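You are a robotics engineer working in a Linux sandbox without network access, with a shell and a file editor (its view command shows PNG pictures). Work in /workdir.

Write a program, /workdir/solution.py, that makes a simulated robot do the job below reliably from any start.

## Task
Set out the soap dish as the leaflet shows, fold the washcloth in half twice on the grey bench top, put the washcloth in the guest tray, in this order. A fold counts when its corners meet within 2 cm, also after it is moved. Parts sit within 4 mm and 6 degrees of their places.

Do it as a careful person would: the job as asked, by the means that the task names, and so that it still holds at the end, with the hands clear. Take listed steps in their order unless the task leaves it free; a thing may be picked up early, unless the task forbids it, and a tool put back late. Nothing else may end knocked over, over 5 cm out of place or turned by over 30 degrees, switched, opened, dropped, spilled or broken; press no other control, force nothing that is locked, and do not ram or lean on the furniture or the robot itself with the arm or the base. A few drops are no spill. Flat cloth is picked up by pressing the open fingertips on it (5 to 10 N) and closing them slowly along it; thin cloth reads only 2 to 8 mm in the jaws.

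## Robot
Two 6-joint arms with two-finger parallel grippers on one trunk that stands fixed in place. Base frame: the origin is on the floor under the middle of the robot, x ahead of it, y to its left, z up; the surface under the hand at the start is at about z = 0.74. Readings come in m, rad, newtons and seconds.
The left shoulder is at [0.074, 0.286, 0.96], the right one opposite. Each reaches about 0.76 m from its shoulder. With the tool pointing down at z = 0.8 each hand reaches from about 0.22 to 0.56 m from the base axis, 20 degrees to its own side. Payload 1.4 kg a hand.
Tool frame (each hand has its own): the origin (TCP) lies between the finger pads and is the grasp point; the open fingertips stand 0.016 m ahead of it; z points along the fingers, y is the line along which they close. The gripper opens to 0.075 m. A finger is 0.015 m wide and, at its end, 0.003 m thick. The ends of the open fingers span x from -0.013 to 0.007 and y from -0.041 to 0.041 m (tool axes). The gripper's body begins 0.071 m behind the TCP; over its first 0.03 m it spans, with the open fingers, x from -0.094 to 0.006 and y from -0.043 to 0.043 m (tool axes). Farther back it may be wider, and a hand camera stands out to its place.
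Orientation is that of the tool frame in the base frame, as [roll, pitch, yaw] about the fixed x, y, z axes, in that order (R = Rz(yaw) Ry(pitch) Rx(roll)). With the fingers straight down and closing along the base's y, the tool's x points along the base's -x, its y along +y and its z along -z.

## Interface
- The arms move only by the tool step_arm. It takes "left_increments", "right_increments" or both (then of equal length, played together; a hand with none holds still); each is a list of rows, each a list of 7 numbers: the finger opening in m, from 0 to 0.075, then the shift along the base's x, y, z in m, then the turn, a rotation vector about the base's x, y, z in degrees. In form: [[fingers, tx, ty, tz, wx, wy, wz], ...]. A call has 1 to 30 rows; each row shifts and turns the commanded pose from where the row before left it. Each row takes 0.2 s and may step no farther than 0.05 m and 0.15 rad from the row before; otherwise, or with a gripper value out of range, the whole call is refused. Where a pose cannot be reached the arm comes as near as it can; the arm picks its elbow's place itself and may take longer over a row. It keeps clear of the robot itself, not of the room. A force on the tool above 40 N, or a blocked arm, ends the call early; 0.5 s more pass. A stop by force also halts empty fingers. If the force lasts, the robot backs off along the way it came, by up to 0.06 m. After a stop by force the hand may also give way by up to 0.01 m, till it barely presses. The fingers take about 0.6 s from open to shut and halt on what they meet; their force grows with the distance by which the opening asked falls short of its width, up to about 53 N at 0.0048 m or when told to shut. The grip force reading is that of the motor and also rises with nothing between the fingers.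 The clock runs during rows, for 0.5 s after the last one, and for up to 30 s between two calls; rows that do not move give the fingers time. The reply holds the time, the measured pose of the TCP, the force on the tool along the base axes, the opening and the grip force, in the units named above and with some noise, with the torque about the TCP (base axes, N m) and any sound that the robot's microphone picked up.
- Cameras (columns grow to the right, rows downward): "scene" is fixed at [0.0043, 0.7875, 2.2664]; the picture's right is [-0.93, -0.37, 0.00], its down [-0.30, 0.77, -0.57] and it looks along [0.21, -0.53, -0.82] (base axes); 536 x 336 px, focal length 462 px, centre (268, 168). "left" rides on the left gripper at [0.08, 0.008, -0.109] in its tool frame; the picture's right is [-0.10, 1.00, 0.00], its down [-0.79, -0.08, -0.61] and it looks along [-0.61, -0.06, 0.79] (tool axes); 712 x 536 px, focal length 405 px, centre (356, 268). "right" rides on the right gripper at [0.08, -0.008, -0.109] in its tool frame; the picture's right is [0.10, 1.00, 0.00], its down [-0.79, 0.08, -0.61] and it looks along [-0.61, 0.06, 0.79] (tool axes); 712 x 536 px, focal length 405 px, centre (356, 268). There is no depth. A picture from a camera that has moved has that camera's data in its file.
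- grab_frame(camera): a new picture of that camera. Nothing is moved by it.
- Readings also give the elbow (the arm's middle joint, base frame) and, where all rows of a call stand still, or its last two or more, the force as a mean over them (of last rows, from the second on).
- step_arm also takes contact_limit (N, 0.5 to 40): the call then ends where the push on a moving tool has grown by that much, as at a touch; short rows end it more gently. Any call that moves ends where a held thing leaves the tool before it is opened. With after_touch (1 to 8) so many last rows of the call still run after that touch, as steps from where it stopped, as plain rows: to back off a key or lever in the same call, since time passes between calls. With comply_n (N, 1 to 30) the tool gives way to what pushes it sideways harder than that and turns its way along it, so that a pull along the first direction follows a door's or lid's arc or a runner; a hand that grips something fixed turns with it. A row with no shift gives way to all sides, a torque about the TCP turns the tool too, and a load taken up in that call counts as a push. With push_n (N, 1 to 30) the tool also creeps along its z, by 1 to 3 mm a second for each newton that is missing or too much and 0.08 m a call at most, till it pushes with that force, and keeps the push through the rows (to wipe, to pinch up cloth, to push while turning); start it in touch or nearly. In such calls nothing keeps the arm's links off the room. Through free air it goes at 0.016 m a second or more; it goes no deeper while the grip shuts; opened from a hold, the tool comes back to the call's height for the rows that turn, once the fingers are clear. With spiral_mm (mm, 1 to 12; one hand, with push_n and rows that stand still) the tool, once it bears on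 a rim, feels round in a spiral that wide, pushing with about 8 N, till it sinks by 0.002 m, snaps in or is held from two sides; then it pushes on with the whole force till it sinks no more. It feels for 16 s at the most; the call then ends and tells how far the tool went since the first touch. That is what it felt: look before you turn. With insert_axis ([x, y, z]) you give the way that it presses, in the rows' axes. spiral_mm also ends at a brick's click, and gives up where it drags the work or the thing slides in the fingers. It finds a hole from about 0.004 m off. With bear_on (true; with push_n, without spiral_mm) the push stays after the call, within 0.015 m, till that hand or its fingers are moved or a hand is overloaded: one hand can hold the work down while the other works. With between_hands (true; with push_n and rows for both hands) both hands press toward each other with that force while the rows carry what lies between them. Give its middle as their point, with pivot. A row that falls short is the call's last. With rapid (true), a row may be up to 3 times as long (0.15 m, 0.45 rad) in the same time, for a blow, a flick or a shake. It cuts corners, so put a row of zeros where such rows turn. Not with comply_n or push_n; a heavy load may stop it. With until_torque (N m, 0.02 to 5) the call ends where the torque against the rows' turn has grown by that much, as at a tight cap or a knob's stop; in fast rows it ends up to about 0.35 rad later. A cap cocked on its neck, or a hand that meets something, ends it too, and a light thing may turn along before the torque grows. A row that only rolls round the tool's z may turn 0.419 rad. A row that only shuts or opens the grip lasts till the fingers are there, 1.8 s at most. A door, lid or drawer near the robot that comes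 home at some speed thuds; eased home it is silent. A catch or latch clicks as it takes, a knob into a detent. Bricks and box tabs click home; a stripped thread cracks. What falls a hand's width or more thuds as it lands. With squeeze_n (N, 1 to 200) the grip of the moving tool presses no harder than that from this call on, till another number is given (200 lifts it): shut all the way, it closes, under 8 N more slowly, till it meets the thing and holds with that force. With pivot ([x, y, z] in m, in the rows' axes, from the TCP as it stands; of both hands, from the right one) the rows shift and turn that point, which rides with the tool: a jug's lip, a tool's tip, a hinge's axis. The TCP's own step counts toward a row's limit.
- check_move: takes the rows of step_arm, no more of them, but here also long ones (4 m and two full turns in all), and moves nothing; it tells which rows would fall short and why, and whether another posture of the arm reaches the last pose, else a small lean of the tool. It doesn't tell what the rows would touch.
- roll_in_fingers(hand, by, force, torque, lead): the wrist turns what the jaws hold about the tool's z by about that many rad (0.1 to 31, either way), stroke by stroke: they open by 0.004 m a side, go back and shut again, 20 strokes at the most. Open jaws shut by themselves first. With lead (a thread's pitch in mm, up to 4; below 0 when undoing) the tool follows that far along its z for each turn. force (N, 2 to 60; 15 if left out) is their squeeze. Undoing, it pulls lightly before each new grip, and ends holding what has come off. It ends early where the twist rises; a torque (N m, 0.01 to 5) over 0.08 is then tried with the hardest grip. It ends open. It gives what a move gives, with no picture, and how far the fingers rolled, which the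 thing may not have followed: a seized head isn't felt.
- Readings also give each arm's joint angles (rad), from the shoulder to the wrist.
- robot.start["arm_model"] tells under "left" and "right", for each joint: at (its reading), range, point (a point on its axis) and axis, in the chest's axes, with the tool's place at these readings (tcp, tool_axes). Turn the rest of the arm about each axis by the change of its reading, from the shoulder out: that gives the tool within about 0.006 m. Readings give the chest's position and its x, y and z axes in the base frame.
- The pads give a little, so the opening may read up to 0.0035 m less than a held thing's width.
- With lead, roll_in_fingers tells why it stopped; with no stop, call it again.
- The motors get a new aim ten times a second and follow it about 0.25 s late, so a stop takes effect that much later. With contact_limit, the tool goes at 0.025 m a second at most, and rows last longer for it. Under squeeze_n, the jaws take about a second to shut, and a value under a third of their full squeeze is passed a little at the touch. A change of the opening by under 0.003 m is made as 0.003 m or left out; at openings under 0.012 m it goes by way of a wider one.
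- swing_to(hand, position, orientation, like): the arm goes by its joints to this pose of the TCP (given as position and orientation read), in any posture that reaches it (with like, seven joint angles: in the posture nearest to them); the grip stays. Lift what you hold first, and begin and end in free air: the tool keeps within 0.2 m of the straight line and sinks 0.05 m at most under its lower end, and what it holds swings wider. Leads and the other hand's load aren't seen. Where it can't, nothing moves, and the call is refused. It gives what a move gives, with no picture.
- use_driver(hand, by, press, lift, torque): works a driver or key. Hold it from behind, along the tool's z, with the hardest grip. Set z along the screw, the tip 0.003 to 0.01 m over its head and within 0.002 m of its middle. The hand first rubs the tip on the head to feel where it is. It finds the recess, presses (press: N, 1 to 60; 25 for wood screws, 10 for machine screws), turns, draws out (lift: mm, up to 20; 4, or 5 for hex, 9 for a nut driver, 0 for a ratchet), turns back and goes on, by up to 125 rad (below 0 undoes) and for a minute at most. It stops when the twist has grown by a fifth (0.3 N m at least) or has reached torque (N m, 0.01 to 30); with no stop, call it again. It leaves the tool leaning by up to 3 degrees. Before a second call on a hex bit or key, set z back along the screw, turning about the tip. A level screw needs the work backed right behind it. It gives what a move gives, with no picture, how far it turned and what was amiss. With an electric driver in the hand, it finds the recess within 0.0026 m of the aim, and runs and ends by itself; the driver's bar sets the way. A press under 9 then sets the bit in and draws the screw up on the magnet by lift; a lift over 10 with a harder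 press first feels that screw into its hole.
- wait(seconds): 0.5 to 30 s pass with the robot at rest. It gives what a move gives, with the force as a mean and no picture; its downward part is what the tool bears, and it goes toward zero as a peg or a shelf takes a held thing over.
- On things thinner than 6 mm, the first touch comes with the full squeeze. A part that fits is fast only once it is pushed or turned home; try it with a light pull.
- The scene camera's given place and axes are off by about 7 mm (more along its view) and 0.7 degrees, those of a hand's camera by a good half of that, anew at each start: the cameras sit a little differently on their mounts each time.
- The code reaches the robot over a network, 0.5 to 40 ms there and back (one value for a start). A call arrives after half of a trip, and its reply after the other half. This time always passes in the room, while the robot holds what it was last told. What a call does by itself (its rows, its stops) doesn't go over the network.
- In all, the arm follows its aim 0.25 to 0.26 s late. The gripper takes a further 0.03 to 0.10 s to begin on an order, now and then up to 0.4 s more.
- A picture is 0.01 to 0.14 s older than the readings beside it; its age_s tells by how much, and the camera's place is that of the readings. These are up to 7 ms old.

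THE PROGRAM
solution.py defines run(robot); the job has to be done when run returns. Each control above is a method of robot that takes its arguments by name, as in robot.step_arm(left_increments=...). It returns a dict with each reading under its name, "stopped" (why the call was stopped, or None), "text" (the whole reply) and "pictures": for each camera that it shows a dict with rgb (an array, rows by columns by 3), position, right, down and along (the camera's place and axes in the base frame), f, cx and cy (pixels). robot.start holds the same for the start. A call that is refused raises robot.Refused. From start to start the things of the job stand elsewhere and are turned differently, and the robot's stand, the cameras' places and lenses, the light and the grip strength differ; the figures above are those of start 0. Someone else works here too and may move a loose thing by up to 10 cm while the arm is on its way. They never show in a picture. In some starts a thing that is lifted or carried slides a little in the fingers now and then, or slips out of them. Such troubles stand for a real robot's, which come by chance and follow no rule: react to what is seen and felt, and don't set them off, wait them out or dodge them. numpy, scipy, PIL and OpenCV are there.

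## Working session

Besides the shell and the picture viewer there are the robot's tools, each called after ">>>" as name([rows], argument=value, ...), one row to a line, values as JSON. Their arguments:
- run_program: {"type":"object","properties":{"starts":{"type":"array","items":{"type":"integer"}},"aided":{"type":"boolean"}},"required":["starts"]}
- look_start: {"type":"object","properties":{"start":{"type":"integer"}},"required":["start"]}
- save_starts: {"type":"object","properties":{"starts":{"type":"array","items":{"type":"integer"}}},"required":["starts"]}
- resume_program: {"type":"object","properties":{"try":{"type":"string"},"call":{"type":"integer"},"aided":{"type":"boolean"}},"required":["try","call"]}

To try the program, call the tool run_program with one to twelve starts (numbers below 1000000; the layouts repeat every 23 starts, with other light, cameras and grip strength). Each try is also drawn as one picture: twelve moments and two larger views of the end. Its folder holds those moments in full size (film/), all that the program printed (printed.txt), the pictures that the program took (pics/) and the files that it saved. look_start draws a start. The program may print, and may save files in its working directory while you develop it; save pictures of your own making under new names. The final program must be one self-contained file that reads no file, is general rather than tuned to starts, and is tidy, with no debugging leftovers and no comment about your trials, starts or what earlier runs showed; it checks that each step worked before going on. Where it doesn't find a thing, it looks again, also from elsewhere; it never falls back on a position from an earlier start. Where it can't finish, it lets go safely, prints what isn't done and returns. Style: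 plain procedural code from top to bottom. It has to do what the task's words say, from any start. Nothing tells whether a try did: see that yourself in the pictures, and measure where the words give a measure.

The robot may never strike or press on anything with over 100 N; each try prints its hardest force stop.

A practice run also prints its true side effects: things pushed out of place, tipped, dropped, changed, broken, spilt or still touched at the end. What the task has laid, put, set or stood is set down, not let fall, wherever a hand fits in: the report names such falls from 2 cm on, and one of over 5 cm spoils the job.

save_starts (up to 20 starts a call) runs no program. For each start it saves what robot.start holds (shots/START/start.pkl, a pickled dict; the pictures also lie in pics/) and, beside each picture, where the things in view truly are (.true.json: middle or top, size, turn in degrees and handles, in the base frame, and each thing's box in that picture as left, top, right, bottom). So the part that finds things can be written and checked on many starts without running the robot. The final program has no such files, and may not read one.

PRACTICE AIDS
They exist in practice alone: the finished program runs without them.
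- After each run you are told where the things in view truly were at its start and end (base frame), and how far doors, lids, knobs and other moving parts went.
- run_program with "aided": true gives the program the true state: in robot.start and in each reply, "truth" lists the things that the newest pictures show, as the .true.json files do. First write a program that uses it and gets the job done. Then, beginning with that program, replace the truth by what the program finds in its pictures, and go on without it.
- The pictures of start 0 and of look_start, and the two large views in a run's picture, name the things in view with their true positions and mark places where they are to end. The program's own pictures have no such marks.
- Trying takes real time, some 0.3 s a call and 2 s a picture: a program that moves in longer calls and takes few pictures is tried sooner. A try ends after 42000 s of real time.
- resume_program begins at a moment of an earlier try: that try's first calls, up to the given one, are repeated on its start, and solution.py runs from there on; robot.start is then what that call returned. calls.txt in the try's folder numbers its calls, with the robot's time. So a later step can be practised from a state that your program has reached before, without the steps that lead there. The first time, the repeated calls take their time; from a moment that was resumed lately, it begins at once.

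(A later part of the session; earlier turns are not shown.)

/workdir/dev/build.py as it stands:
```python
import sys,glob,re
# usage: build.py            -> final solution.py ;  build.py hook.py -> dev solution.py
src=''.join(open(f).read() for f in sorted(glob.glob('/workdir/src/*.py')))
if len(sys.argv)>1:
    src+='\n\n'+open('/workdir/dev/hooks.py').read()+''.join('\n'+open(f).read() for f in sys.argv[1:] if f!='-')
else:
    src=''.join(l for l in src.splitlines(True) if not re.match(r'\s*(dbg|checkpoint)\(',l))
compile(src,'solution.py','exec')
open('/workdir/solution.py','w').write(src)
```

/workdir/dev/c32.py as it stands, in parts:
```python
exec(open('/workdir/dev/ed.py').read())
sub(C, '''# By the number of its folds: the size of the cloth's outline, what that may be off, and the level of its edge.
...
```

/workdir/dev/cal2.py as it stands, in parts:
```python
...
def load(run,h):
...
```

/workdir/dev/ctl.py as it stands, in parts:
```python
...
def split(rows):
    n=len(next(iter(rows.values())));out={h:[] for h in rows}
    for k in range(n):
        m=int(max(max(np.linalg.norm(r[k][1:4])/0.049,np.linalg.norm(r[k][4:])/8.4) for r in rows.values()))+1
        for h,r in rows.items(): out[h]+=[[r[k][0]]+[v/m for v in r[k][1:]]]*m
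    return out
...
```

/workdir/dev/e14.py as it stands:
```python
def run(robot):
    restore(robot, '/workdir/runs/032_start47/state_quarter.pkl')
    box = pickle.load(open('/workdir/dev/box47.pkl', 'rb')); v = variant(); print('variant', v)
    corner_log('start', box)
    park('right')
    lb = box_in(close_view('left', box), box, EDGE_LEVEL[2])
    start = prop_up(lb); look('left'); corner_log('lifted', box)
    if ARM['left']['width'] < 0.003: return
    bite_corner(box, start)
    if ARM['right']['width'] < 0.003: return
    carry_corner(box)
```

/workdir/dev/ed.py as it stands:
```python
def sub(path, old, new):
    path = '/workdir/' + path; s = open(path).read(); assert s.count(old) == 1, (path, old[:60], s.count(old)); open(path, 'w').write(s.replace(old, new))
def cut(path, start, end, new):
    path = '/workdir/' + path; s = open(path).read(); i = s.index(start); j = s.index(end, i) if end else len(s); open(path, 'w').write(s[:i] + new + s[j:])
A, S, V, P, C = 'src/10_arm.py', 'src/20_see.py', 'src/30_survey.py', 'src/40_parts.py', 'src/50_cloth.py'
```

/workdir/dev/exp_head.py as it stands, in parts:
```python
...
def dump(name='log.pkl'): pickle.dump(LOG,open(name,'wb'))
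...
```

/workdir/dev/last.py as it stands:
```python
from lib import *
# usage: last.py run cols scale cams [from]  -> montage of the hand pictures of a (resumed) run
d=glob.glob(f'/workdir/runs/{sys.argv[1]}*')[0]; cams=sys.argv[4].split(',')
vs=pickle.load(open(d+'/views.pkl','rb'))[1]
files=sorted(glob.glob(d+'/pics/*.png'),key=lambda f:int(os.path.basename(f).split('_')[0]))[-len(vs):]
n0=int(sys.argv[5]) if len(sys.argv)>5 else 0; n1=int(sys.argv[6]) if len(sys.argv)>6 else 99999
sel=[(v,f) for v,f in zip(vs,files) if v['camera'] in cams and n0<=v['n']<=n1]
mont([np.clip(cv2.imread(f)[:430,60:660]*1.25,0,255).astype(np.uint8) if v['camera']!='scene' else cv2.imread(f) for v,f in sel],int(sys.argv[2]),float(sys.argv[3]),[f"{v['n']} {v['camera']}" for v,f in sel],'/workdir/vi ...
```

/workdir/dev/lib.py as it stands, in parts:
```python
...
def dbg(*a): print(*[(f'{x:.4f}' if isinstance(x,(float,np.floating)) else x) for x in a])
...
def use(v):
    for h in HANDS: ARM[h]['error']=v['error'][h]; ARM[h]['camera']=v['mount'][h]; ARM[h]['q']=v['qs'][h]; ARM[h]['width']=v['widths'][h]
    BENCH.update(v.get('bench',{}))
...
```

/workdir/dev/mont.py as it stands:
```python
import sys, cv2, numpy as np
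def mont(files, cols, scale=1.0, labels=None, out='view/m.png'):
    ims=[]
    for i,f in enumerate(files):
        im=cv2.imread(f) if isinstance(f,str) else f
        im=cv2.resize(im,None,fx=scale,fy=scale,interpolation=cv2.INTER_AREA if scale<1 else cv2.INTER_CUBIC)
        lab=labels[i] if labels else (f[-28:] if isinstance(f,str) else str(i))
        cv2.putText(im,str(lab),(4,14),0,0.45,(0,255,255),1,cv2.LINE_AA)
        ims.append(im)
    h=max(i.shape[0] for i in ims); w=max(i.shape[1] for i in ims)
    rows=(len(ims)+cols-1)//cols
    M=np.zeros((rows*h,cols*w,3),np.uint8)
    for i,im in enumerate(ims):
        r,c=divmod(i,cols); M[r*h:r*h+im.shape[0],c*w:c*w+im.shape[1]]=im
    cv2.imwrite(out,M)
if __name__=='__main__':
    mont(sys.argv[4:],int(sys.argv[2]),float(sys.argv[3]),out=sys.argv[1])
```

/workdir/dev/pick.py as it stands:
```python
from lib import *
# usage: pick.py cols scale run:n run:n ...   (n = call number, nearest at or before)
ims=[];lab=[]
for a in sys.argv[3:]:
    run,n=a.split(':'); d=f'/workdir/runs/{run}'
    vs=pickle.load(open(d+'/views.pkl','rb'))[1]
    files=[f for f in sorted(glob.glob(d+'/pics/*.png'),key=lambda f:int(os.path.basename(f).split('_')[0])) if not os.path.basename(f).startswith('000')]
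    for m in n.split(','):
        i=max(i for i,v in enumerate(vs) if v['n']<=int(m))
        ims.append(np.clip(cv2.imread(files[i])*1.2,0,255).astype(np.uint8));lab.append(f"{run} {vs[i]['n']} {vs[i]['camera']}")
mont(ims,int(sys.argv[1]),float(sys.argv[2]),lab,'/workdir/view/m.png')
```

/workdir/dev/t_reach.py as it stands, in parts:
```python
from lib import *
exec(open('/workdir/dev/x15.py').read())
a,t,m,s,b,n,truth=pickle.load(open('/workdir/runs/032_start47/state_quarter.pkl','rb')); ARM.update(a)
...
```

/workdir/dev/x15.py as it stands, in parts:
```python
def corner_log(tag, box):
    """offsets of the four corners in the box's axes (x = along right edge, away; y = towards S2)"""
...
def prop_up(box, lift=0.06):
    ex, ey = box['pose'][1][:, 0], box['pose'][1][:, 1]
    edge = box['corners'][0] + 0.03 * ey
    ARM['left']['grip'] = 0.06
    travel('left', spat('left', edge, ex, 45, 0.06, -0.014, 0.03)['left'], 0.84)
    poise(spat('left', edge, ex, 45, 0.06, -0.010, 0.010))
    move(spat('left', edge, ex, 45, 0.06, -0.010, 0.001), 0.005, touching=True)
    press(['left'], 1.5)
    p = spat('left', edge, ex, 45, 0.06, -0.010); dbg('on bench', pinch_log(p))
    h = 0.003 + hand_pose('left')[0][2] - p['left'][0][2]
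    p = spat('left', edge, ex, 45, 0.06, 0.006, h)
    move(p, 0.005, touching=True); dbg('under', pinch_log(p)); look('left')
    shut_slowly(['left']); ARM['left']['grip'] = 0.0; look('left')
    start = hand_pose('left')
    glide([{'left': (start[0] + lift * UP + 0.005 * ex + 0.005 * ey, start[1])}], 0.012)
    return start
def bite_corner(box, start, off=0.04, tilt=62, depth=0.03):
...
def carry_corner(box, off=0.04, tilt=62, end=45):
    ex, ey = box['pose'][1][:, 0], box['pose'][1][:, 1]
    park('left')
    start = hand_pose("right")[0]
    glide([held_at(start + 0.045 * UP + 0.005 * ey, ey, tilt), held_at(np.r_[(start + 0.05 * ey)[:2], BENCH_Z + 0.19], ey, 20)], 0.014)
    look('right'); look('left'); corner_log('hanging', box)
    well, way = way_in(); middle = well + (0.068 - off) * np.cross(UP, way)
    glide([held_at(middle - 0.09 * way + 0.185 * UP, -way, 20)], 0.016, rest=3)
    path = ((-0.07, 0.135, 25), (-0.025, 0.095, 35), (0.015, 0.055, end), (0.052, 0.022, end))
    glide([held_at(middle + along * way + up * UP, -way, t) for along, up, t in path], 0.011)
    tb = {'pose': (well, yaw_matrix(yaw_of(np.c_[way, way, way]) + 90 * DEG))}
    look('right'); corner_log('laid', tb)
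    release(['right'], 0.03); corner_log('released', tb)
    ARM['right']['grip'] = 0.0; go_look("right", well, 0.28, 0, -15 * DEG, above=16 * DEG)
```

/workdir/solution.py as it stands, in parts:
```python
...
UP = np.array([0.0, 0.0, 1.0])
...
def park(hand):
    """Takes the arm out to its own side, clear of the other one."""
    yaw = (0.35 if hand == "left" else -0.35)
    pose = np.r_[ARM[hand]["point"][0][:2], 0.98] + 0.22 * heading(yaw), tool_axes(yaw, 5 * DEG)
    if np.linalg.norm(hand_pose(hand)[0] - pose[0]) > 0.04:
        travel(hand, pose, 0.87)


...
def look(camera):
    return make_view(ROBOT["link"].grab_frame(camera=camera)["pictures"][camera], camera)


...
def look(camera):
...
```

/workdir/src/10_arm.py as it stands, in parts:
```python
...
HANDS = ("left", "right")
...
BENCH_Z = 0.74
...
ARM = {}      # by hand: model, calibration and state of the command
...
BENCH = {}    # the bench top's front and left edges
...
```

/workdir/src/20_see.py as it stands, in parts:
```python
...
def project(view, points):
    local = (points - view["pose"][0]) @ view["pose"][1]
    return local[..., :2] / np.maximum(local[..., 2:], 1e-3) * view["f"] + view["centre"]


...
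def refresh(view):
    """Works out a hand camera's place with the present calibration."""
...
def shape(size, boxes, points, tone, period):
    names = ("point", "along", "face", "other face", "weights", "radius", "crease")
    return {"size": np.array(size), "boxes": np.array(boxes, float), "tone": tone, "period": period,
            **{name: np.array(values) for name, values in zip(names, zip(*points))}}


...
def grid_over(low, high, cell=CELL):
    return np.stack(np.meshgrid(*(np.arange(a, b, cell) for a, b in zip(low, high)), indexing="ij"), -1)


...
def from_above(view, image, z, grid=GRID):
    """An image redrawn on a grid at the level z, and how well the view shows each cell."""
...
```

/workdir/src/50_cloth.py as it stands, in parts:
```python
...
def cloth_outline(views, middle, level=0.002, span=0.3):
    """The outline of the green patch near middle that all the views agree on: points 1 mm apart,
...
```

View /workdir/view/m.png

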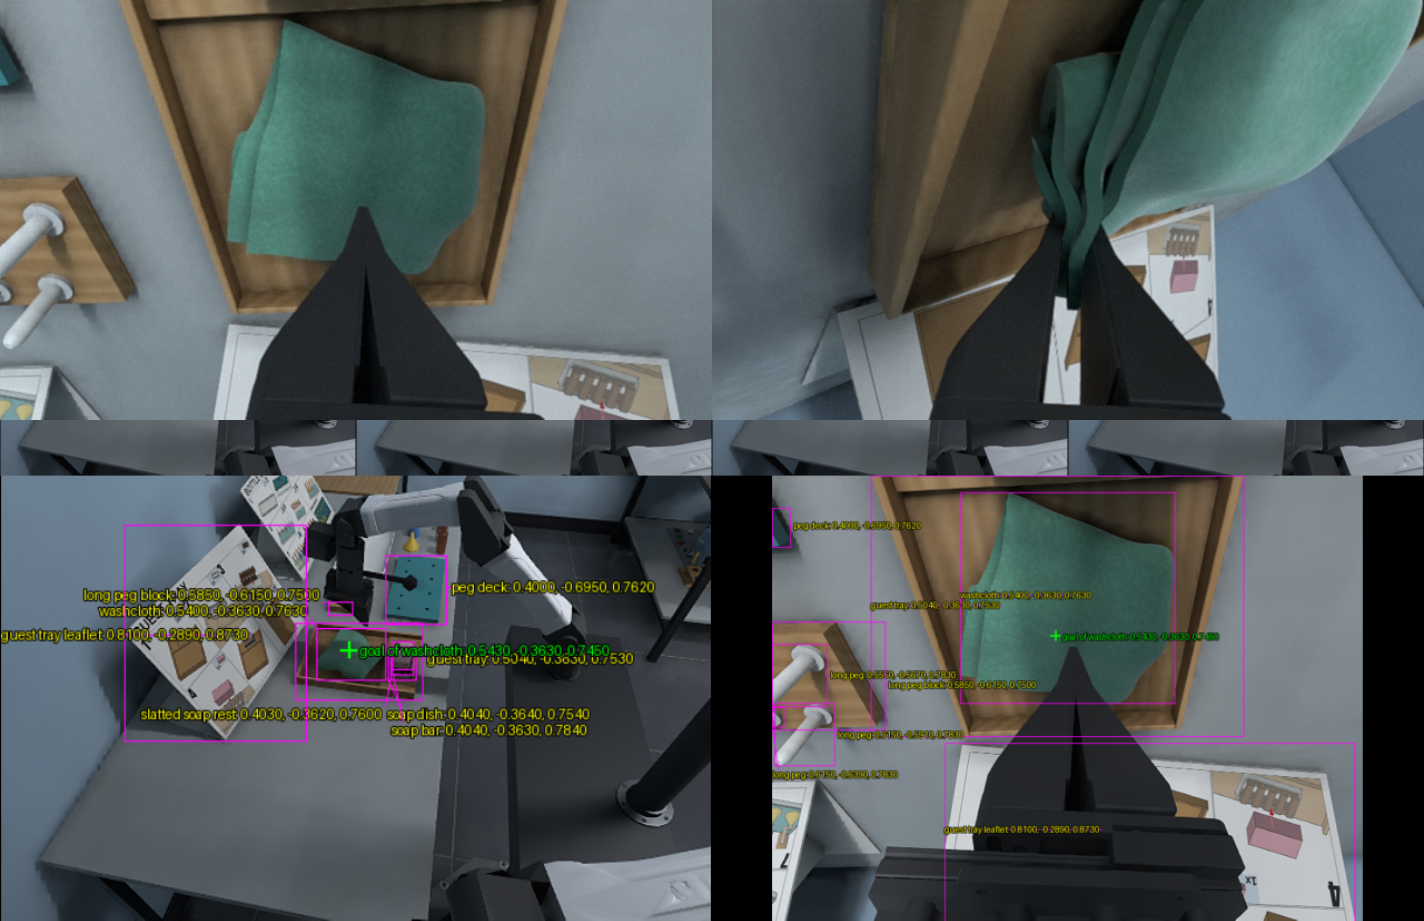

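```bash
cd /workdir
python3 - <<'E'
exec(open('/workdir/dev/ed.py').read())
sub('dev/x15.py',"lift * UP + 0.005 * ex + 0.005 * ey","lift * UP + 0.015 * ex + 0.008 * ey")
sub('dev/e14.py',"bite_corner(box, start)","bite_corner(box, start, 0.062)")
sub('dev/e14.py',"carry_corner(box)","carry_corner(box, 0.058)")
sub('dev/x15.py',"look('right'); look('left'); corner_log('hanging', box)","look('right'); corner_log('hanging', box)")
sub('dev/x15.py',"    park('left')\n","")
sub('dev/x15.py',"ey, 20)], 0.014)","ey, 10)], 0.014)")
sub('dev/x15.py',"-way, 20)], 0.016, rest=3)","-way, 10)], 0.016, rest=3); look('right')")
sub('dev/x15.py',"((-0.07, 0.135, 25), (-0.025, 0.095, 35),","((-0.07, 0.135, 12), (-0.025, 0.095, 25),")
E
python3 dev/build.py dev/x15.py dev/e14.py; grep -n "def carry_corner" -A14 solution.py; tail -8 solution.py
```

```text
2497:def carry_corner(box, off=0.04, tilt=62, end=45):
2498-    ex, ey = box['pose'][1][:, 0], box['pose'][1][:, 1]
2499-    start = hand_pose("right")[0]
2500-    glide([held_at(start + 0.045 * UP + 0.005 * ey, ey, tilt), held_at(np.r_[(start + 0.05 * ey)[:2], BENCH_Z + 0.19], ey, 10)], 0.014)
2501-    look('right'); corner_log('hanging', box)
2502-    well, way = way_in(); middle = well + (0.068 - off) * np.cross(UP, way)
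2503-    glide([held_at(middle - 0.09 * way + 0.185 * UP, -way, 10)], 0.016, rest=3); look('right')
2504-    path = ((-0.07, 0.135, 12), (-0.025, 0.095, 25), (0.015, 0.055, end), (0.052, 0.022, end))
2505-    glide([held_at(middle + along * way + up * UP, -way, t) for along, up, t in path], 0.011)
2506-    tb = {'pose': (well, yaw_matrix(yaw_of(np.c_[way, way, way]) + 90 * DEG))}
2507-    look('right'); corner_log('laid', tb)
2508-    release(['right'], 0.03); corner_log('released', tb)
2509-    ARM['right']['grip'] = 0.0; go_look("right", well, 0.28, 0, -15 * DEG, above=16 * DEG)
2510-
2511-def run(robot):
    corner_log('start', box)
    park('right')
    lb = box_in(close_view('left', box), box, EDGE_LEVEL[2])
    start = prop_up(lb); look('left'); corner_log('lifted', box)
    if ARM['left']['width'] < 0.003: return
    bite_corner(box, start, 0.062)
    if ARM['right']['width'] < 0.003: return
    carry_corner(box, 0.058)
```

>>> resume_program(try="032_start47", call=451, aided=true)

```text
start 47: the program ran to its end; ended at 875 s after 50 calls; force stops 0; side effects: none; picture: runs/040_start47/film.png
truly, at the start (base frame, m): guest tray middle [0.504, -0.363, 0.753], turned 90.0 degrees; soap dish middle [0.483, 0.172, 0.749], turned -166.0 degrees; slatted soap rest middle [0.633, 0.049, 0.751], turned -159.0 degrees; soap bar middle [0.607, -0.176, 0.753], turned -124.0 degrees; washcloth middle [0.459, -0.04, 0.758], its own corners [[0.491, -0.038, 0.743], [0.538, -0.137, 0.743], [0.317, -0.045, 0.746], [0.462, 0.103, 0.744]], 43% lying open; grey bench top top [0.635, -0.5, 0.74], turned -90.0 degrees; guest tray top [0.543, -0.363, 0.745], turned 90.0 degrees; long peg middle [0.555, -0.567, 0.783], turned -90.0 degrees
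truly, at the end (base frame, m): guest tray middle [0.504, -0.363, 0.753], turned 90.0 degrees; soap dish middle [0.404, -0.364, 0.754], turned -89.0 degrees; slatted soap rest middle [0.403, -0.362, 0.76], turned 90.0 degrees; soap bar middle [0.404, -0.363, 0.784], turned 91.0 degrees; washcloth middle [0.542, -0.377, 0.757], its own corners [[0.586, -0.456, 0.764], [0.595, -0.457, 0.763], [0.594, -0.456, 0.748], [0.588, -0.442, 0.77]], 27% lying open; grey bench top top [0.635, -0.5, 0.74], turned -90.0 degrees; guest tray top [0.543, -0.363, 0.745], turned 90.0 degrees; long peg middle [0.555, -0.567, 0.783], turned -90.0 degrees; long peg middle [0.615, -0.591, 0.783], turned -90.0 degrees; long peg block middle [0.585, -0.615, 0.75], turned -90.0 degrees; guest tray leaflet middle [0.81, -0.289, 0.873], turned -99.0 degrees; long peg middle [0.615, -0.639, 0.783], turned -90.0 degrees; peg deck middle [0.4, -0.695, 0.762], turned -90.0 degrees
variant 5
452 start x [-4,1,1,3] y [-4,2,-6,8] z [3,8,17,25] xy 14 moved [0. 0.] top 33 w 0.0 0.0
468 lifted x [-2,2,1,0] y [-5,2,-5,8] z [3,7,20,24] xy 14 moved [-5. -4.] top 97 w 0.0082 0.0
476 in x [-6,2,3,0] y [1,0,-7,6] z [7,9,24,28] xy 13 moved [0. 5.] top 99 w 0.0082 0.0702
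482 shut x [-1,4,0,-3] y [-3,-1,-4,8] z [22,27,39,40] xy 12 moved [-7.  8.] top 40 w 0.0082 0.0086
485 left off x [-1,4,0,-3] y [-3,-1,-5,8] z [22,27,39,40] xy 13 moved [-7.  8.] top 40 w 0.0402 0.0086
488 hanging x [-1,6,-2,-3] y [-8,-2,1,10] z [198,202,212,204] xy 19 moved [-6. 73.] top 212 w 0.0402 0.0086
493 laid x [4,7,-5,-6] y [-6,-3,-1,11] z [57,65,72,67] xy 20 moved [ 125. -402.] top 72 w 0.0402 0.0086
496 released x [3,4,-5,-3] y [-3,-4,-3,11] z [8,23,24,30] xy 17 moved [ 134. -429.] top 36 w 0.0402 0.0296
```

```bash
cd /workdir/dev; grep -v "CLOTH\|CORNERS" ../runs/040_start47/dbg.txt | cut -c1-200; python3 last.py 040 4 0.55 right 460
```

```text
[456] box near (0.3996 0.0517 0.7400 | -7.1) size [149. 138.] stray 6 gaps [1. 6. 5. 9.] corners [[318, -5], [465, -29], [482, 113], [333, 128]]
[461] on bench l: along 0.4 across 0.4 z 4.6 tilt 0.42 yaw -0.1 w 60.2 | 
[462] under l: along 0.3 across 0.9 z 0.6 tilt 0.22 yaw -0.2 w 60.3 | 
[474] r: along -1.0 across 1.3 z 3.1 tilt 0.48 yaw 0.3 w 70.2 | 
```

View /workdir/view/m.png

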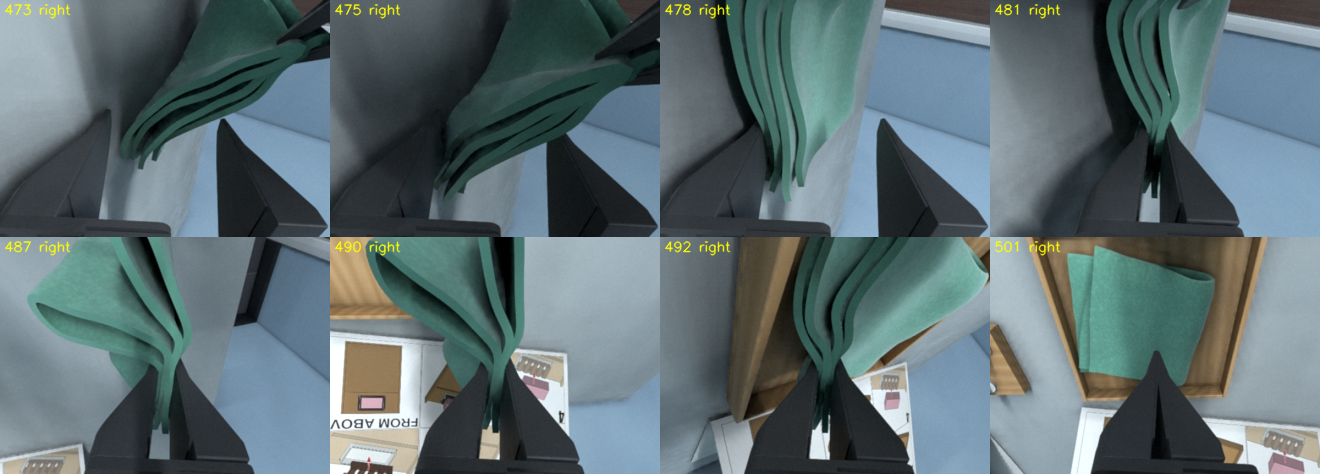

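```bash
cd /workdir
cd dev; cat > q2.py <<'E'
from lib import *
import re
# top view of the first quarter of each start (left hand's picture), with true corners
run=sys.argv[1]; tag=sys.argv[2] if len(sys.argv)>2 else 'quarter'; ims=[];lab=[]
for d in sorted(glob.glob(f'/workdir/runs/{run}_start*'),key=lambda s:int(s.split('start')[1])):
    m=re.search(r'\[(\d+)\] CHECKPOINT '+tag+' ',open(d+'/dbg.txt').read())
    if not m: continue
    arm,vs=pickle.load(open(d+'/views.pkl','rb')); ARM.clear(); ARM.update(arm)
    files=[f for f in sorted(glob.glob(d+'/pics/*.png'),key=lambda f:int(os.path.basename(f).split('_')[0])) if not os.path.basename(f).startswith('000')]
    i=max(i for i,v in enumerate(vs) if v['n']<=int(m[1]) and v['camera']=='right'); v=vs[i]
    t=vs[i+1]['truth']['washcloth'] if i+1<len(vs) else v['truth']['washcloth']; c=np.array(t['own_corners']); mid=np.array(t['centre'])
    g=grid_over(mid[:2]-0.105,mid[:2]+0.105,0.0007); v=dict(v,rgb=cv2.imread(files[i]))
    u=project(v,np.c_[g.reshape(-1,2),np.full(g.shape[0]*g.shape[1],BENCH_Z+0.015)]).reshape(g.shape).astype(np.float32)
    im=cv2.remap(v['rgb'],u[...,0],u[...,1],cv2.INTER_CUBIC)
    if abs(g[1,0,0]-g[0,0,0])<1e-9: im=im.transpose(1,0,2)
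    im=np.ascontiguousarray(im[::-1,::-1]); im=np.clip(im*1.4,0,255).astype(np.uint8)
    ims.append(im); lab.append(d[-2:]+f" {max(np.linalg.norm((a-b)[:2]) for a in c for b in c)*1000:.0f}")
mont(ims,4,1.0,lab,'/workdir/view/m.png')
E
python3 q2.py 032; for s in 48 58 65 55 68; do echo == $s; grep -h "overhang\|end grip\|slide room\|STOP\|box near" ../runs/032_start$s/dbg.txt | awk -F'[][]' '$2>395 && $2<530' | cut -c1-150 | head -9; done
```

```text
== 48
[399] STOP stopped in row 5 (right hand): the held thing left the tool; the commanded pose is now the measured one ["right joints allow a turn about t
[410] STOP stopped in row 3 (right hand): the held thing left the tool; the commanded pose is now the measured one ["right joints allow a turn about t
[448] box near (0.4509 0.0510 0.7400 | -0.1) size [277. 273.] stray 6 gaps [52. 64.  4.  4.] corners [[317, -86], [586, -85], [594, 186], [308, 189]]
[451] box near (0.4525 0.0557 0.7400 | -2.1) size [281. 285.] stray 5 gaps [ 5.  4. 69. 58.] corners [[306, -81], [587, -93], [598, 195], [318, 202]]
[491] box near (0.3924 0.0452 0.7400 | 0.1) size [141. 283.] stray 4 gaps [1. 4. 5. 2.] corners [[322, -97], [461, -95], [464, 187], [322, 186]]
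[491] overhang -0.1114 0.2980
[497] slide room 0.6337
[502] box near (0.3947 0.1795 0.7400 | -0.5) size [141. 284.] stray 4 gaps [1. 3. 6. 0.] corners [[323, 37], [462, 38], [468, 321], [325, 322]]
[502] overhang 0.0223 0.2990
== 58
[399] box near (0.4068 0.1296 0.7400 | -2.0) size [280. 286.] stray 8 gaps [ 9.  4. 72. 65.] corners [[263, -7], [542, -19], [552, 267], [271, 277]]
[434] box near (0.3698 0.1127 0.7400 | -0.1) size [142. 283.] stray 3 gaps [1. 4. 4. 1.] corners [[299, -29], [440, -29], [442, 254], [299, 254]]
[434] overhang -0.1036 0.3580
[439] slide room 0.5013
[444] box near (0.3749 0.2358 0.7400 | -1.1) size [142. 285.] stray 3 gaps [2. 3. 4. 1.] corners [[301, 93], [442, 93], [450, 377], [307, 380]]
[444] overhang 0.0214 0.3570
[444] end grip 55.0000 10.0000
[451] end gripped  
[472] box near (0.3752 0.1472 0.7400 | -97.9) size [140. 143.] stray 4 gaps [3. 3. 1. 3.] corners [[314, 225], [295, 89], [436, 67], [456, 208]]
== 65
[404] box near (0.4046 0.0375 0.7400 | -0.3) size [279. 283.] stray 4 gaps [53. 72.  5.  5.] corners [[267, -103], [543, -106], [546, 178], [263, 181]
[407] box near (0.4026 0.0446 0.7400 | -0.3) size [284. 288.] stray 7 gaps [ 5.  4. 75. 58.] corners [[261, -97], [543, -102], [546, 189], [260, 188]]
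[414] STOP stopped in row 8 (left hand): the held thing left the tool; the commanded pose is now the measured one ["left joints allow a turn about the
[443] box near (0.3710 0.0324 0.7400 | 3.1) size [139. 281.] stray 4 gaps [4. 4. 7. 4.] corners [[308, -113], [448, -103], [433, 177], [296, 169]]
[443] overhang -0.1850 0.3580
[448] slide room 0.4867
[453] box near (0.3704 0.2423 0.7400 | -1.0) size [140. 282.] stray 5 gaps [3. 4. 8. 3.] corners [[298, 101], [439, 102], [442, 380], [303, 386]]
[453] overhang 0.0261 0.3570
[453] end grip 55.0000 10.0000
== 55
[406] box near (0.3858 0.1632 0.7400 | -0.4) size [139. 284.] stray 6 gaps [4. 5. 7. 1.] corners [[313, 22], [454, 21], [457, 306], [319, 304]]
[406] overhang -0.0971 0.4020
[413] slide room 0.2311
[418] box near (0.3862 0.2806 0.7400 | -1.7) size [141. 284.] stray 5 gaps [4. 4. 6. 1.] corners [[310, 140], [451, 137], [462, 421], [321, 424]]
[418] overhang 0.0416 0.3810
[423] slide room 0.2698
[428] box near (0.3869 0.2784 0.7400 | -1.1) size [141. 279.] stray 5 gaps [3. 5. 8. 0.] corners [[312, 142], [453, 136], [462, 420], [321, 416]]
[428] overhang 0.0167 0.4010
[436] slide room 0.2376
== 68
[433] box near (0.3733 0.0953 0.7400 | 0.2) size [141. 284.] stray 4 gaps [1. 3. 5. 3.] corners [[302, -47], [444, -46], [443, 237], [304, 237]]
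[433] overhang -0.1710 0.4080
[438] slide room 0.3481
[443] box near (0.3721 0.2894 0.7400 | -0.5) size [142. 283.] stray 5 gaps [1. 2. 8. 3.] corners [[299, 148], [441, 147], [445, 431], [303, 431]]
[443] overhang 0.0440 0.3870
[449] slide room 0.3996
[454] box near (0.3728 0.2846 0.7400 | -0.5) size [143. 277.] stray 5 gaps [2. 3. 7. 3.] corners [[299, 146], [442, 146], [447, 424], [304, 423]]
[454] overhang 0.0163 0.4070
[460] slide room 0.3525
```

View /workdir/view/m.png

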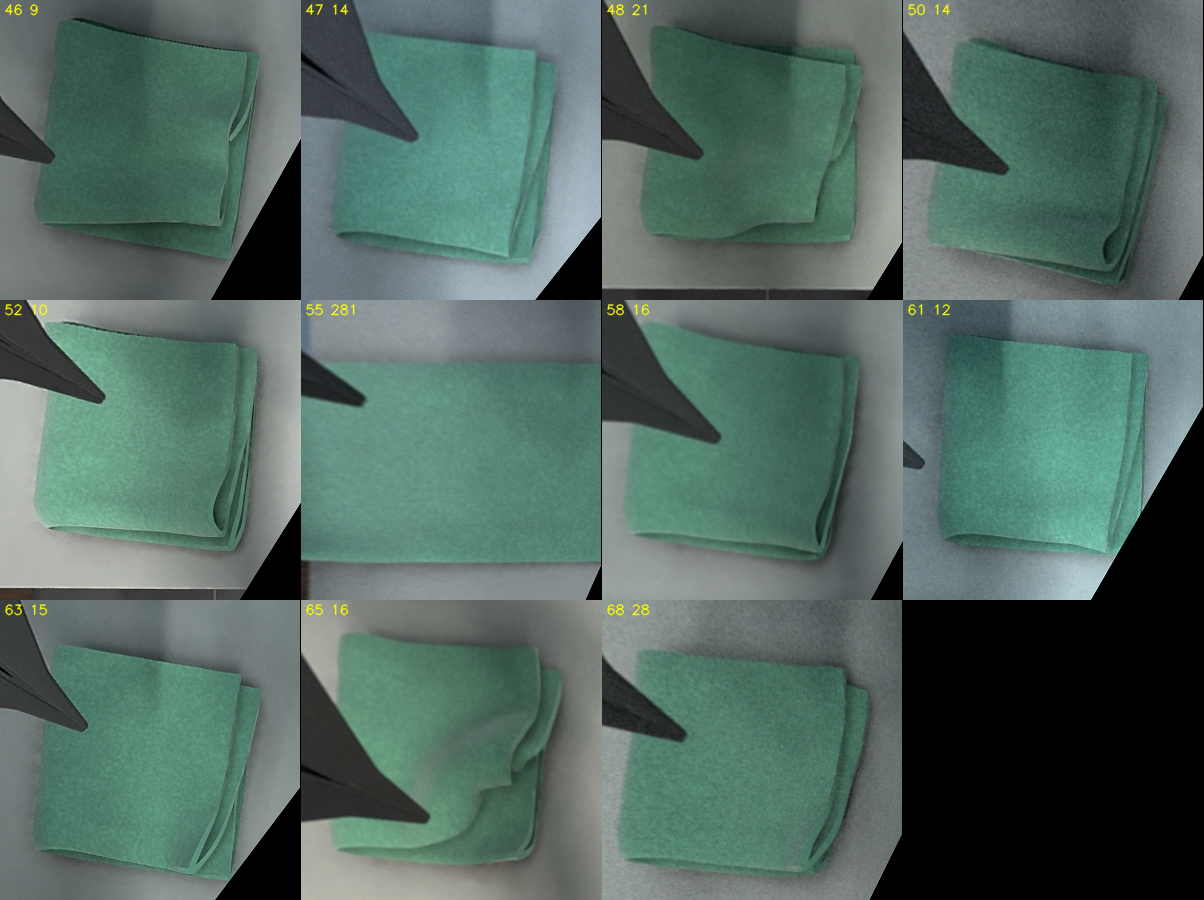

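```bash
cd /workdir; grep -h SUMMARY runs/032_start*/dbg.txt | sed 's/.*\] SUMMARY//; s/dish True [0-9]* rest True [0-9]* soap True [0-9]* d[^ ]* r[^ ]* s[^ ]* //' | cut -c1-220; grep -n "force" runs/032_start52/dbg.txt | cut -c1-260; python3 dev/sp.py 032 59 50 | cut -c1-220 | head -50
```

```text
  | S2 s F260 H5 Q9 t32 t43 b40 | S2 s s s s time up
  | S2 s F268 H9 Q14 t20 t22 b19 t26 t32 b30 t37 t31 b29 t30 t39 b32 t44 t85 b183 | S2 s time up
  | S1 s F270 H6 Q21 miss t30 t31 b32 t32 t32 b34 t34 t35 b34 t205 t188 b165 | S1 s s time up
  | S2 s s s s F269 H10 Q14 t49 t37 b39 t31 t28 b38 time up
  | S2 s F269 H2 Q10 t48 t40 b138 | S2 s s F272 H11 Q13 miss t24 t25 time up
  | S1 s F270 H13 Q281 s s s s s s s s time up
  | S2 s F265 H10 Q16 t35 t38 b19 t21 t18 b19 t31 t39 b20 t26 t21 b21 t38 t56 b31 t30 time up
  | S2 s s s s s s s s s F80 gave up
  | S1 s F269 H2 Q12 t33 t24 b29 t25 t27 b34 t30 t50 b39 t34 t32 b38 t43 t50 b43 t46 time up
  | S2 s F267 H8 Q15 t22 t27 b26 t43 t47 b37 t74 t42 b154 | S2 s s s s s time up
  | S2 s F269 H9 Q16 t27 t21 b21 t33 t28 b31 t34 t57 b26 t32 t32 b34 t44 t66 b33 | S2 s s time up
  | S1 s F269 H4 Q28 t21 t21 b20 t22 t31 b15 t29 t25 b17 t23 t29 b25 | S1 time up
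61:[120] STOP stopped in row 1 (left hand): the force on the tool passed its limit at 78 N (the readings are from after the stop); the commanded pose is now the measured one ["left joints allow a turn about the tool's z of: [0.0, -0.349]", 'stops so far: 1, th
366:[563] STOP stopped in row 7 (right hand): the force on the tool passed its limit at 46 N (the readings are from after the stop); the commanded pose is now the measured one ["right joints allow a turn about the tool's z of: [0.524, -3.491]", 'stops so far: 
485:[854] STOP stopped in row 6 (right hand): the force on the tool passed its limit at 42 N (the readings are from after the stop); the commanded pose is now the measured one ["right joints allow a turn about the tool's z of: [0.524, -3.491]", 'stops so far: 
===== 032_start50
xxx -> 112 246 196 134 open 0.44 top 51 | B0 [162 206] s26 g19 a0.46
[401] way -1  l2.9 r0.0x r3.8x r6.1x -> 115 203 253 236 open 0.63 top 32 | B0 [202 250] s33 g35 a0.66
[462] way  1  l3.8 r4.2 st 0.1540 hang 13 z[181, 199, 112, 264] -> 79 213 252 264 open 0.59 top 29 | B0 [168 261] s34 g23 a0.63
[518] way -1  l5.3 r3.8 st 0.1360 hang 12 z[122, 203, 274, 57] -> 110 254 256 257 open 0.73 top 29 | B0 [206 265] s28 g23 a0.75
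[572] way  1  l6.9 r5.0 st 0.1240 hang 03 z[297, 38, 39, 273] -> 273 278 273 269 open 0.99 top 11 | B0 [274 278] s8 g5 a1.02
    l3.6r5.3 st 0.1240 hang 01 z[3, 6, 3, 3] -> 11 277 10 276 open 0.51 top 25 | B1 [138 282] s9 g4 a0.52
    -> 10 28 12 15 open 0.27 top 38 | B2 [144 141] s7 g9 a0.27
===== 032_start59
 -> 107 230 198 141 open 0.37 top 56 | B0 [195 148] s14 g13 a0.37
[421] way -1 xx l4.7 r0.0 r4.3x st 0.1240 hang 03 z[186, 30, 127, 350] -> 202 133 240 183 open 0.47 top 31 | B0 [250 170] s35 g30 a0.47
[477] way -1  l4.7x r4.3 st 0.1540 hang 23 z[95, 182, 217, 290] -> 270 133 255 275 open 0.72 top 24 | B0 [179 301] s37 g29 a0.74
[533] way  1  l4.3 r6.5 st 0.1480 hang 02 z[280, 184, 206, 81] -> 260 22 162 257 open 0.62 top 26 | B0 [204 227] s29 g24 a0.64
[587] way -1  l5.4 r5.0x st 0.1300 hang 03 z[269, 26, 14, 56] -> 266 130 61 220 open 0.30 top 39 | B0 [229  98] s47 g64 a0.27
[639] none  l5.4 st 0.1300 hang 03 z[346, 126, 21, 151] -> 214 73 39 183 open 0.31 top 51 | B0 [190 141] s28 g24 a0.31
[667] way -1  l4.0 NOCORNER -> 220 73 39 183 open 0.32 top 49 | B0 [202 142] s27 g32 a0.32
[700] way -1  l4.7 NOCORNER -> 221 73 39 180 open 0.32 top 49 | B0 [203 140] s27 g33 a0.32
[731] way -1  l0.0 l0.0 l0.0 -> 221 73 39 180 open 0.32 top 49 | B0 [203 141] s27 g34 a0.32
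[789] way -1  l4.3 NOCORNER -> 219 74 37 181 open 0.34 top 49 | B0 [208 134] s26 g24 a0.34
[822] way -1  l5.0 r6.8 st 0.1300 hang 03 z[291, 79, 127, 194] -> 266 150 85 247 open 0.67 top 31 | B0 [227 225] s31 g20 a0.69
```

```bash
cd /workdir; sed -n 120,183p src/30_survey.py; cat dev/sp.py | head -30
```

```text
def bench_edge(views, axis, inner, outer, across):
    """The first long straight edge of the grey top on the way from inner to outer along this axis."""
    along = np.arange(inner, outer, np.sign(outer - inner) * CELL)
    grid = np.stack(np.meshgrid(along, np.arange(*across, CELL), indexing="ij"), -1)[..., ::1 - 2 * axis]
    total, weight = 0.0, 15.0
    for view in views:
        light, shown = from_above(view, view["log"], BENCH_Z, grid)
        grey = from_above(view, colourful(view), BENCH_Z, grid)[0] < 0.12
        shown = (shown[4:] > 0) & (shown[:-4] > 0) & grey[:-4]
        step = np.clip((light[4:] - light[:-4]) / 0.2, -1, 1) * shown[..., None]
        total, weight = total + abs(step.sum(1)).max(1), weight + shown.sum(1)
    score = ndimage.gaussian_filter1d(total / weight, 1.5)
    peaks = (score == ndimage.maximum_filter1d(score, 15)) & (score > 0.65 * score.max())
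    dbg("edge", axis, along[2:-2][peaks], score[peaks], score[:max(1, peaks.argmax() - 8)].max())
    return along[2 + peaks.argmax()]


def beside(name):
    """For each cell of the grid, about how far it lies outside a thing."""
    position, axes = THINGS[name]
    return (abs((GRID - position[:2]) @ axes[:2, :2]) - SHAPES[name]["size"][:2] / 2).max(2)


def map_bench(views):
    """Notes the bench top's edges, and the cells on which something coloured other than the known things lies."""
    total, weight = 0.0, 0.01
    for view in views:
        colour, shown = from_above(refresh(view), colourful(view), BENCH_Z + 0.005)
        total, weight = total + shown * (colour > 0.15), weight + shown
    BENCH["taken"] = (total / weight > 0.6) & (np.min([beside(name) for name in THINGS], axis=0) > 0.015)
    BENCH["front"] = bench_edge(views, 0, 0.38, 0.12, (-0.45, 0.2))
    BENCH["left"] = bench_edge(views, 1, 0.15, 0.55, (BENCH["front"] + 0.02, 0.75))


def survey():
    """Calibrates the cameras and arms on the tray and the parts, and finds the bench top's edges."""
    views = {hand: overview(hand) for hand in HANDS}
    park("right")
    scene = look("scene")
    for hand in HANDS:
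        calibrate_camera(hand, views[hand])
    if not find("tray", [refresh(view) for view in views["left"] + views["right"]] + [scene]):
        return False
    for hand, stands in (("right", ((0.30, 45, 10, 12), (0.26, 0, 10, -15), (0.28, -50, 0, 0), (0.33, -40, -25, 12))),
                         ("left", ((0.42, 0, -20, 0), (0.36, 25, -10, 12), (0.34, -35, -10, -12), (0.28, -10, 0, 0)))):
        for distance, *angles in stands:
            view = sight(hand, "tray", THINGS["tray"], distance, *np.array(angles) * DEG, floor=0.88 if hand == "left" else 0.85)
            views[hand] += [view] if view else []
    for hand in HANDS:
        calibrate_camera(hand, views[hand])
    calibrate()
    views = views["left"] + views["right"]
    map_bench(views)
    for name in PARTS:
        if not find(name, [refresh(view) for view in views] + [scene]):
            return False
    for hand in HANDS:
        for name in PARTS:
            if hand != nearest_hand(THINGS[name][0]):
                sight(hand, name, THINGS[name], 0.25, floor=0.85)
    map_bench(views)
    return True
import sys, re, ast, glob
import numpy as np
run = sys.argv[1]
for d in sorted(glob.glob(f'/workdir/runs/{run}_start*'), key=lambda s: int(s.split('start')[-1])):
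    if len(sys.argv) > 2 and d.split('start')[-1] not in sys.argv[2:]: continue
    print('=====', d.split('/')[-1])
    line = ''
    for l in open(d + '/dbg.txt'):
        l = l.replace('np.float64', '')
        n = l.split(']')[0][1:]
        if ' pairs ' in l:
            m = re.search(r'pairs \[\((\S+), (\[.*?\]), (\[.*?\]), (-?1)\)', l)
            line = f'[{n}] ' + (f"way {m.group(4):>2} " if m else 'none ')
        elif 'left the tool' in l: line += 'x'
        elif '] closed' in l: line += ' ' + ''.join(f'{a}{float(b):.1f}' for a, b in re.findall(r'(\w): along.*? w (\S+)', l))
        elif '] corner ' in l and ('False' in l[-10:] or 'None' in l[-10:]): line += ' NOCORNER'
        elif '] stretch' in l: st = l.split()[2]
        elif 'CLOTH hanging' in l:
            c = np.array(ast.literal_eval(re.search(r'\[\[.*?\]\]', l).group(0)))
            top = sorted(np.argsort(-c[:, 2])[:2]); line += f" st {locals().get('st')} hang {top[0]}{top[1]} z{c[:, 2].tolist()}"
        elif 'CLOTH look' in l:
            m = re.search(r'd03 (\d+) d12 (\d+) d01 (\d+) d23 (\d+).*open (\S+) top (\S+)', l)
            line += f" -> {m.group(3)} {m.group(2)} {m.group(4)} {m.group(1)} open {float(m.group(5)):.2f} top {float(m.group(6))*1000:.0f}"
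        elif '] BOX' in l:
            m = re.search(r'BOX (\S+).*size (\[.*?\]) stray (\d+) gaps (\[.*?\]).*\]\] (\S+)', l)
            if m: print(line, f"| B{m.group(1)} {m.group(2)} s{m.group(3)} g{max(map(float, m.group(4)[1:-1].split())):.0f} a{m.group(5)[:4]}".replace('.]', ']').replace('. ', ' '))
            else: print(line, l[:60].strip())
            line = '   '
```

```bash
cd /workdir; sed -n 50,66p runs/032_start52/dbg.txt | cut -c1-230; awk '$1>=112 && $1<=123' runs/032_start52/force.txt | cut -c1-200; grep -n "pairs\|corners \[(" runs/032_start59/dbg.txt | cut -c1-260 | head -8; cd dev; python3 pick.py 4 0.45 032_start59:342,418,474,530,584,636 032_start50:330,398,459,515,569 032_start55:480
```

```text
[101] take dish (0.3927 0.2723 0.7400 | 82.7) hand (0.3918 0.2724 0.7700 | -97.1)
[105] grip at [-0.2083 -0.6105 -0.6459] 0.0010
[106] width 0.0572
[109] fits dish left [(0.57, 67), (0.24, 67), (0.26, 66), (0.59, 66), (0.31, 67)]
[109] held dish [ 0.5599 -0.2386  1.9945] [-0.011  -3.495   0.1325]
[113] fits dish left [(0.5, 68), (0.5, 68), (0.11, 63), (0.46, 67), (0.28, 68)]
[113] held dish [-1.8767 -1.2084 -1.6949] [ 0.3929 -1.3547 -0.0378]
[114] set on bench 0.0090
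[118] fits dish left [(0.54, 67), (0.23, 69), (0.27, 66), (0.24, 68), (0.3, 67)]
[118] held dish [ 0.8403  3.4339 -1.2533] [-0.0493 -2.3523  0.4051]
[119] set on bench 0.0029
[120] STOP stopped in row 1 (left hand): the force on the tool passed its limit at 78 N (the readings are from after the stop); the commanded pose is now the measured one ["left joints allow a turn about the tool's z of: [0.0, -0.
[122] plan dish [(0.3, 'right', 5, None)]
[126] fits dish right [(0.1, 88), (0.15, 109)]
[131] fits dish right [(0.16, 109), (0.78, 80), (0.13, 90)]
[134] fits dish right [(0.88, 109), (0.86, 109), (0.29, 63)]
[134] plan dish [(0.3, 'right', 5, None)]
112 211.3 ('l', [0.0, 1.0, 1.0], [1.02, 0.97, 1.18, 1.03, 1.54, -1.38], 0.0571)
114 213.3 ('l', [-2.0, 5.0, 5.0], [1.03, 1.01, 1.14, 1.01, 1.56, -1.36], 0.0571)
115 219.9 ('l', [-4.0, 6.0, -1.0], [0.99, 1.02, 0.81, 1.22, 1.57, 0.99], 0.0571)
116 224.7 ('l', [-4.0, 6.0, 0.0], [0.98, 1.27, 0.55, 1.3, 1.57, 1.73], 0.0571)
117 225.3 ('l', [-4.0, 6.0, -0.0], [0.98, 1.27, 0.55, 1.3, 1.57, 1.73], 0.0571)
119 227.6 ('l', [2.0, 3.0, 21.0], [0.95, 1.4, 0.41, 1.4, 1.47, 1.69], 0.0572)
120 228.3 ('l', [-1.0, 2.0, 0.0], [0.95, 1.42, 0.41, 1.4, 1.46, 1.69], 0.0698)
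121 229.8 ('l', [2.0, -2.0, 0.0], [0.95, 1.41, 0.41, 1.4, 1.47, 1.69], 0.0749)
122 231.5 ('l', [4.0, -6.0, -1.0], [0.94, 1.11, 0.86, 1.17, 1.46, 1.69], 0.0749)
123 238.1 ('l', [2.0, 0.0, 2.0], [-0.35, -0.13, 1.87, 1.34, 1.55, -0.04], 0.0749)
328:[421] corners [([0.256, -0.036], 11, 1.3), ([0.469, -0.134], 135, 6.5), ([0.397, 0.104], -122, 0.9), ([0.345, 0.091], -37, 1.3)]
329:[421] pairs [(-8.3, [0.397, 0.104], [0.256, -0.036], -1), (-4.6, [0.397, 0.104], [0.469, -0.134], 1), (-4.1, [0.345, 0.091], [0.469, -0.134], 1)]
355:[477] corners [([0.389, -0.087], 52, 7.0), ([0.528, -0.086], 138, 1.7), ([0.528, 0.028], 212, 2.0), ([0.266, 0.175], -57, 0.5)]
356:[477] pairs [(-7.7, [0.266, 0.175], [0.389, -0.087], -1), (-1.8, [0.266, 0.175], [0.38, -0.064], -1), (-0.8, [0.266, 0.175], [0.366, -0.037], -1)]
383:[533] corners [([0.276, -0.129], 26, 4.0), ([0.388, -0.186], 112, 4.6), ([0.502, 0.061], 198, 0.9), ([0.246, 0.165], -49, 0.2)]
384:[533] pairs [(-7.1, [0.502, 0.061], [0.276, -0.129], 1), (-7.1, [0.502, 0.061], [0.388, -0.186], 1), (-4.9, [0.246, 0.165], [0.276, -0.129], -1)]
408:[587] corners [([0.405, -0.117], 60, 5.0), ([0.547, -0.134], 114, 7.3), ([0.557, 0.167], -113, 0.3), ([0.324, 0.043], -19, 1.0)]
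409:[587] pairs [(-10.3, [0.557, 0.167], [0.324, 0.043], -1), (-5.5, [0.324, 0.043], [0.405, -0.117], -1), (-4.7, [0.324, 0.043], [0.547, -0.134], -1)]
```

View /workdir/view/m.png

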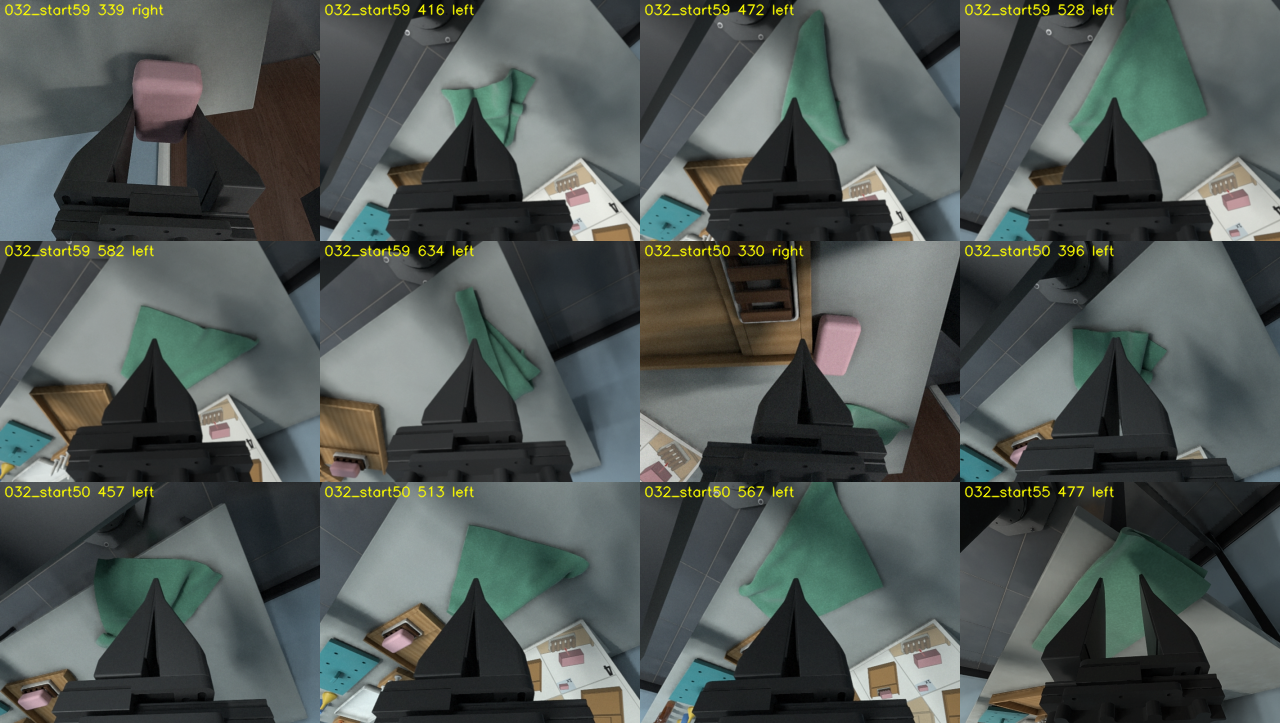

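```bash
cd /workdir/dev
cat > mkset.py <<'E'
from lib import *
import re
dbg=lambda *a:None
out=[]
for run in sys.argv[1:]:
  for d in sorted(glob.glob(f'/workdir/runs/{run}_start*')):
    try: arm,vs=pickle.load(open(d+'/views.pkl','rb'))
    except Exception: continue
    ARM.clear();ARM.update(arm)
    files=[f for f in sorted(glob.glob(d+'/pics/*.png'),key=lambda f:int(os.path.basename(f).split('_')[0])) if not os.path.basename(f).startswith('000')]
    first=True
    for n in re.findall(r'\[(\d+)\] BOX [012] \(',open(d+'/dbg.txt').read()):
        n=int(n); idx=[i for i,v in enumerate(vs) if v['n']<=n]
        sc=idx[-1]; hv=[i for i in idx[-3:] if vs[i]['camera'] in HANDS]
        t=vs[sc]['truth'].get('washcloth')
        if not t or not hv or sc>=len(files): continue
        views=[]
        for i in hv:
            v=vs[i]; rgb=cv2.imread(files[i])[...,::-1].copy(); use(v)
            views.append(refresh(dict(v,rgb=rgb,log=np.log(cv2.GaussianBlur(rgb.astype(np.float32),(0,0),0.8)+6))))
        mid=np.array(t['centre']); o=cloth_outline(views,mid)
        if not o: continue
        g=grid_over(o['middle'][:2]-0.2,o['middle'][:2]+0.2,0.001); im=np.zeros(g.shape[:2]+(3,)); w=np.zeros(g.shape[:2]+(1,))+1e-6
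        for v in views:
            c,s=from_above(v,v['rgb'].astype(np.float32),BENCH_Z+0.004,g); s=(s>0)[...,None]*(1 if v['camera']=='left' else 0.001); im+=c*s; w+=s
        out.append(dict(run=os.path.basename(d),n=n,first=first,outline=o,true=np.array(t['own_corners']),open=t['lies_open'],im=np.clip(im/w,0,255).astype(np.uint8),g0=g[0,0],g1=g[1,0]-g[0,0],
                        arm={h:dict(ARM[h]) for h in HANDS},bench=dict(BENCH),things=vs[sc].get('things')))
        first=False
    print(d,len(out),flush=True)
old=pickle.load(open('states.pkl','rb')) if os.path.exists('states.pkl') else []
pickle.dump([s for s in old if s['run'][:3] not in sys.argv[1:]]+out,open('states.pkl','wb'))
E
time python3 mkset.py 031 032 | tail -2
```

```text
/workdir/runs/032_start65 200
/workdir/runs/032_start68 205
real	0m44.956s
user	0m41.801s
sys	0m5.988s
```

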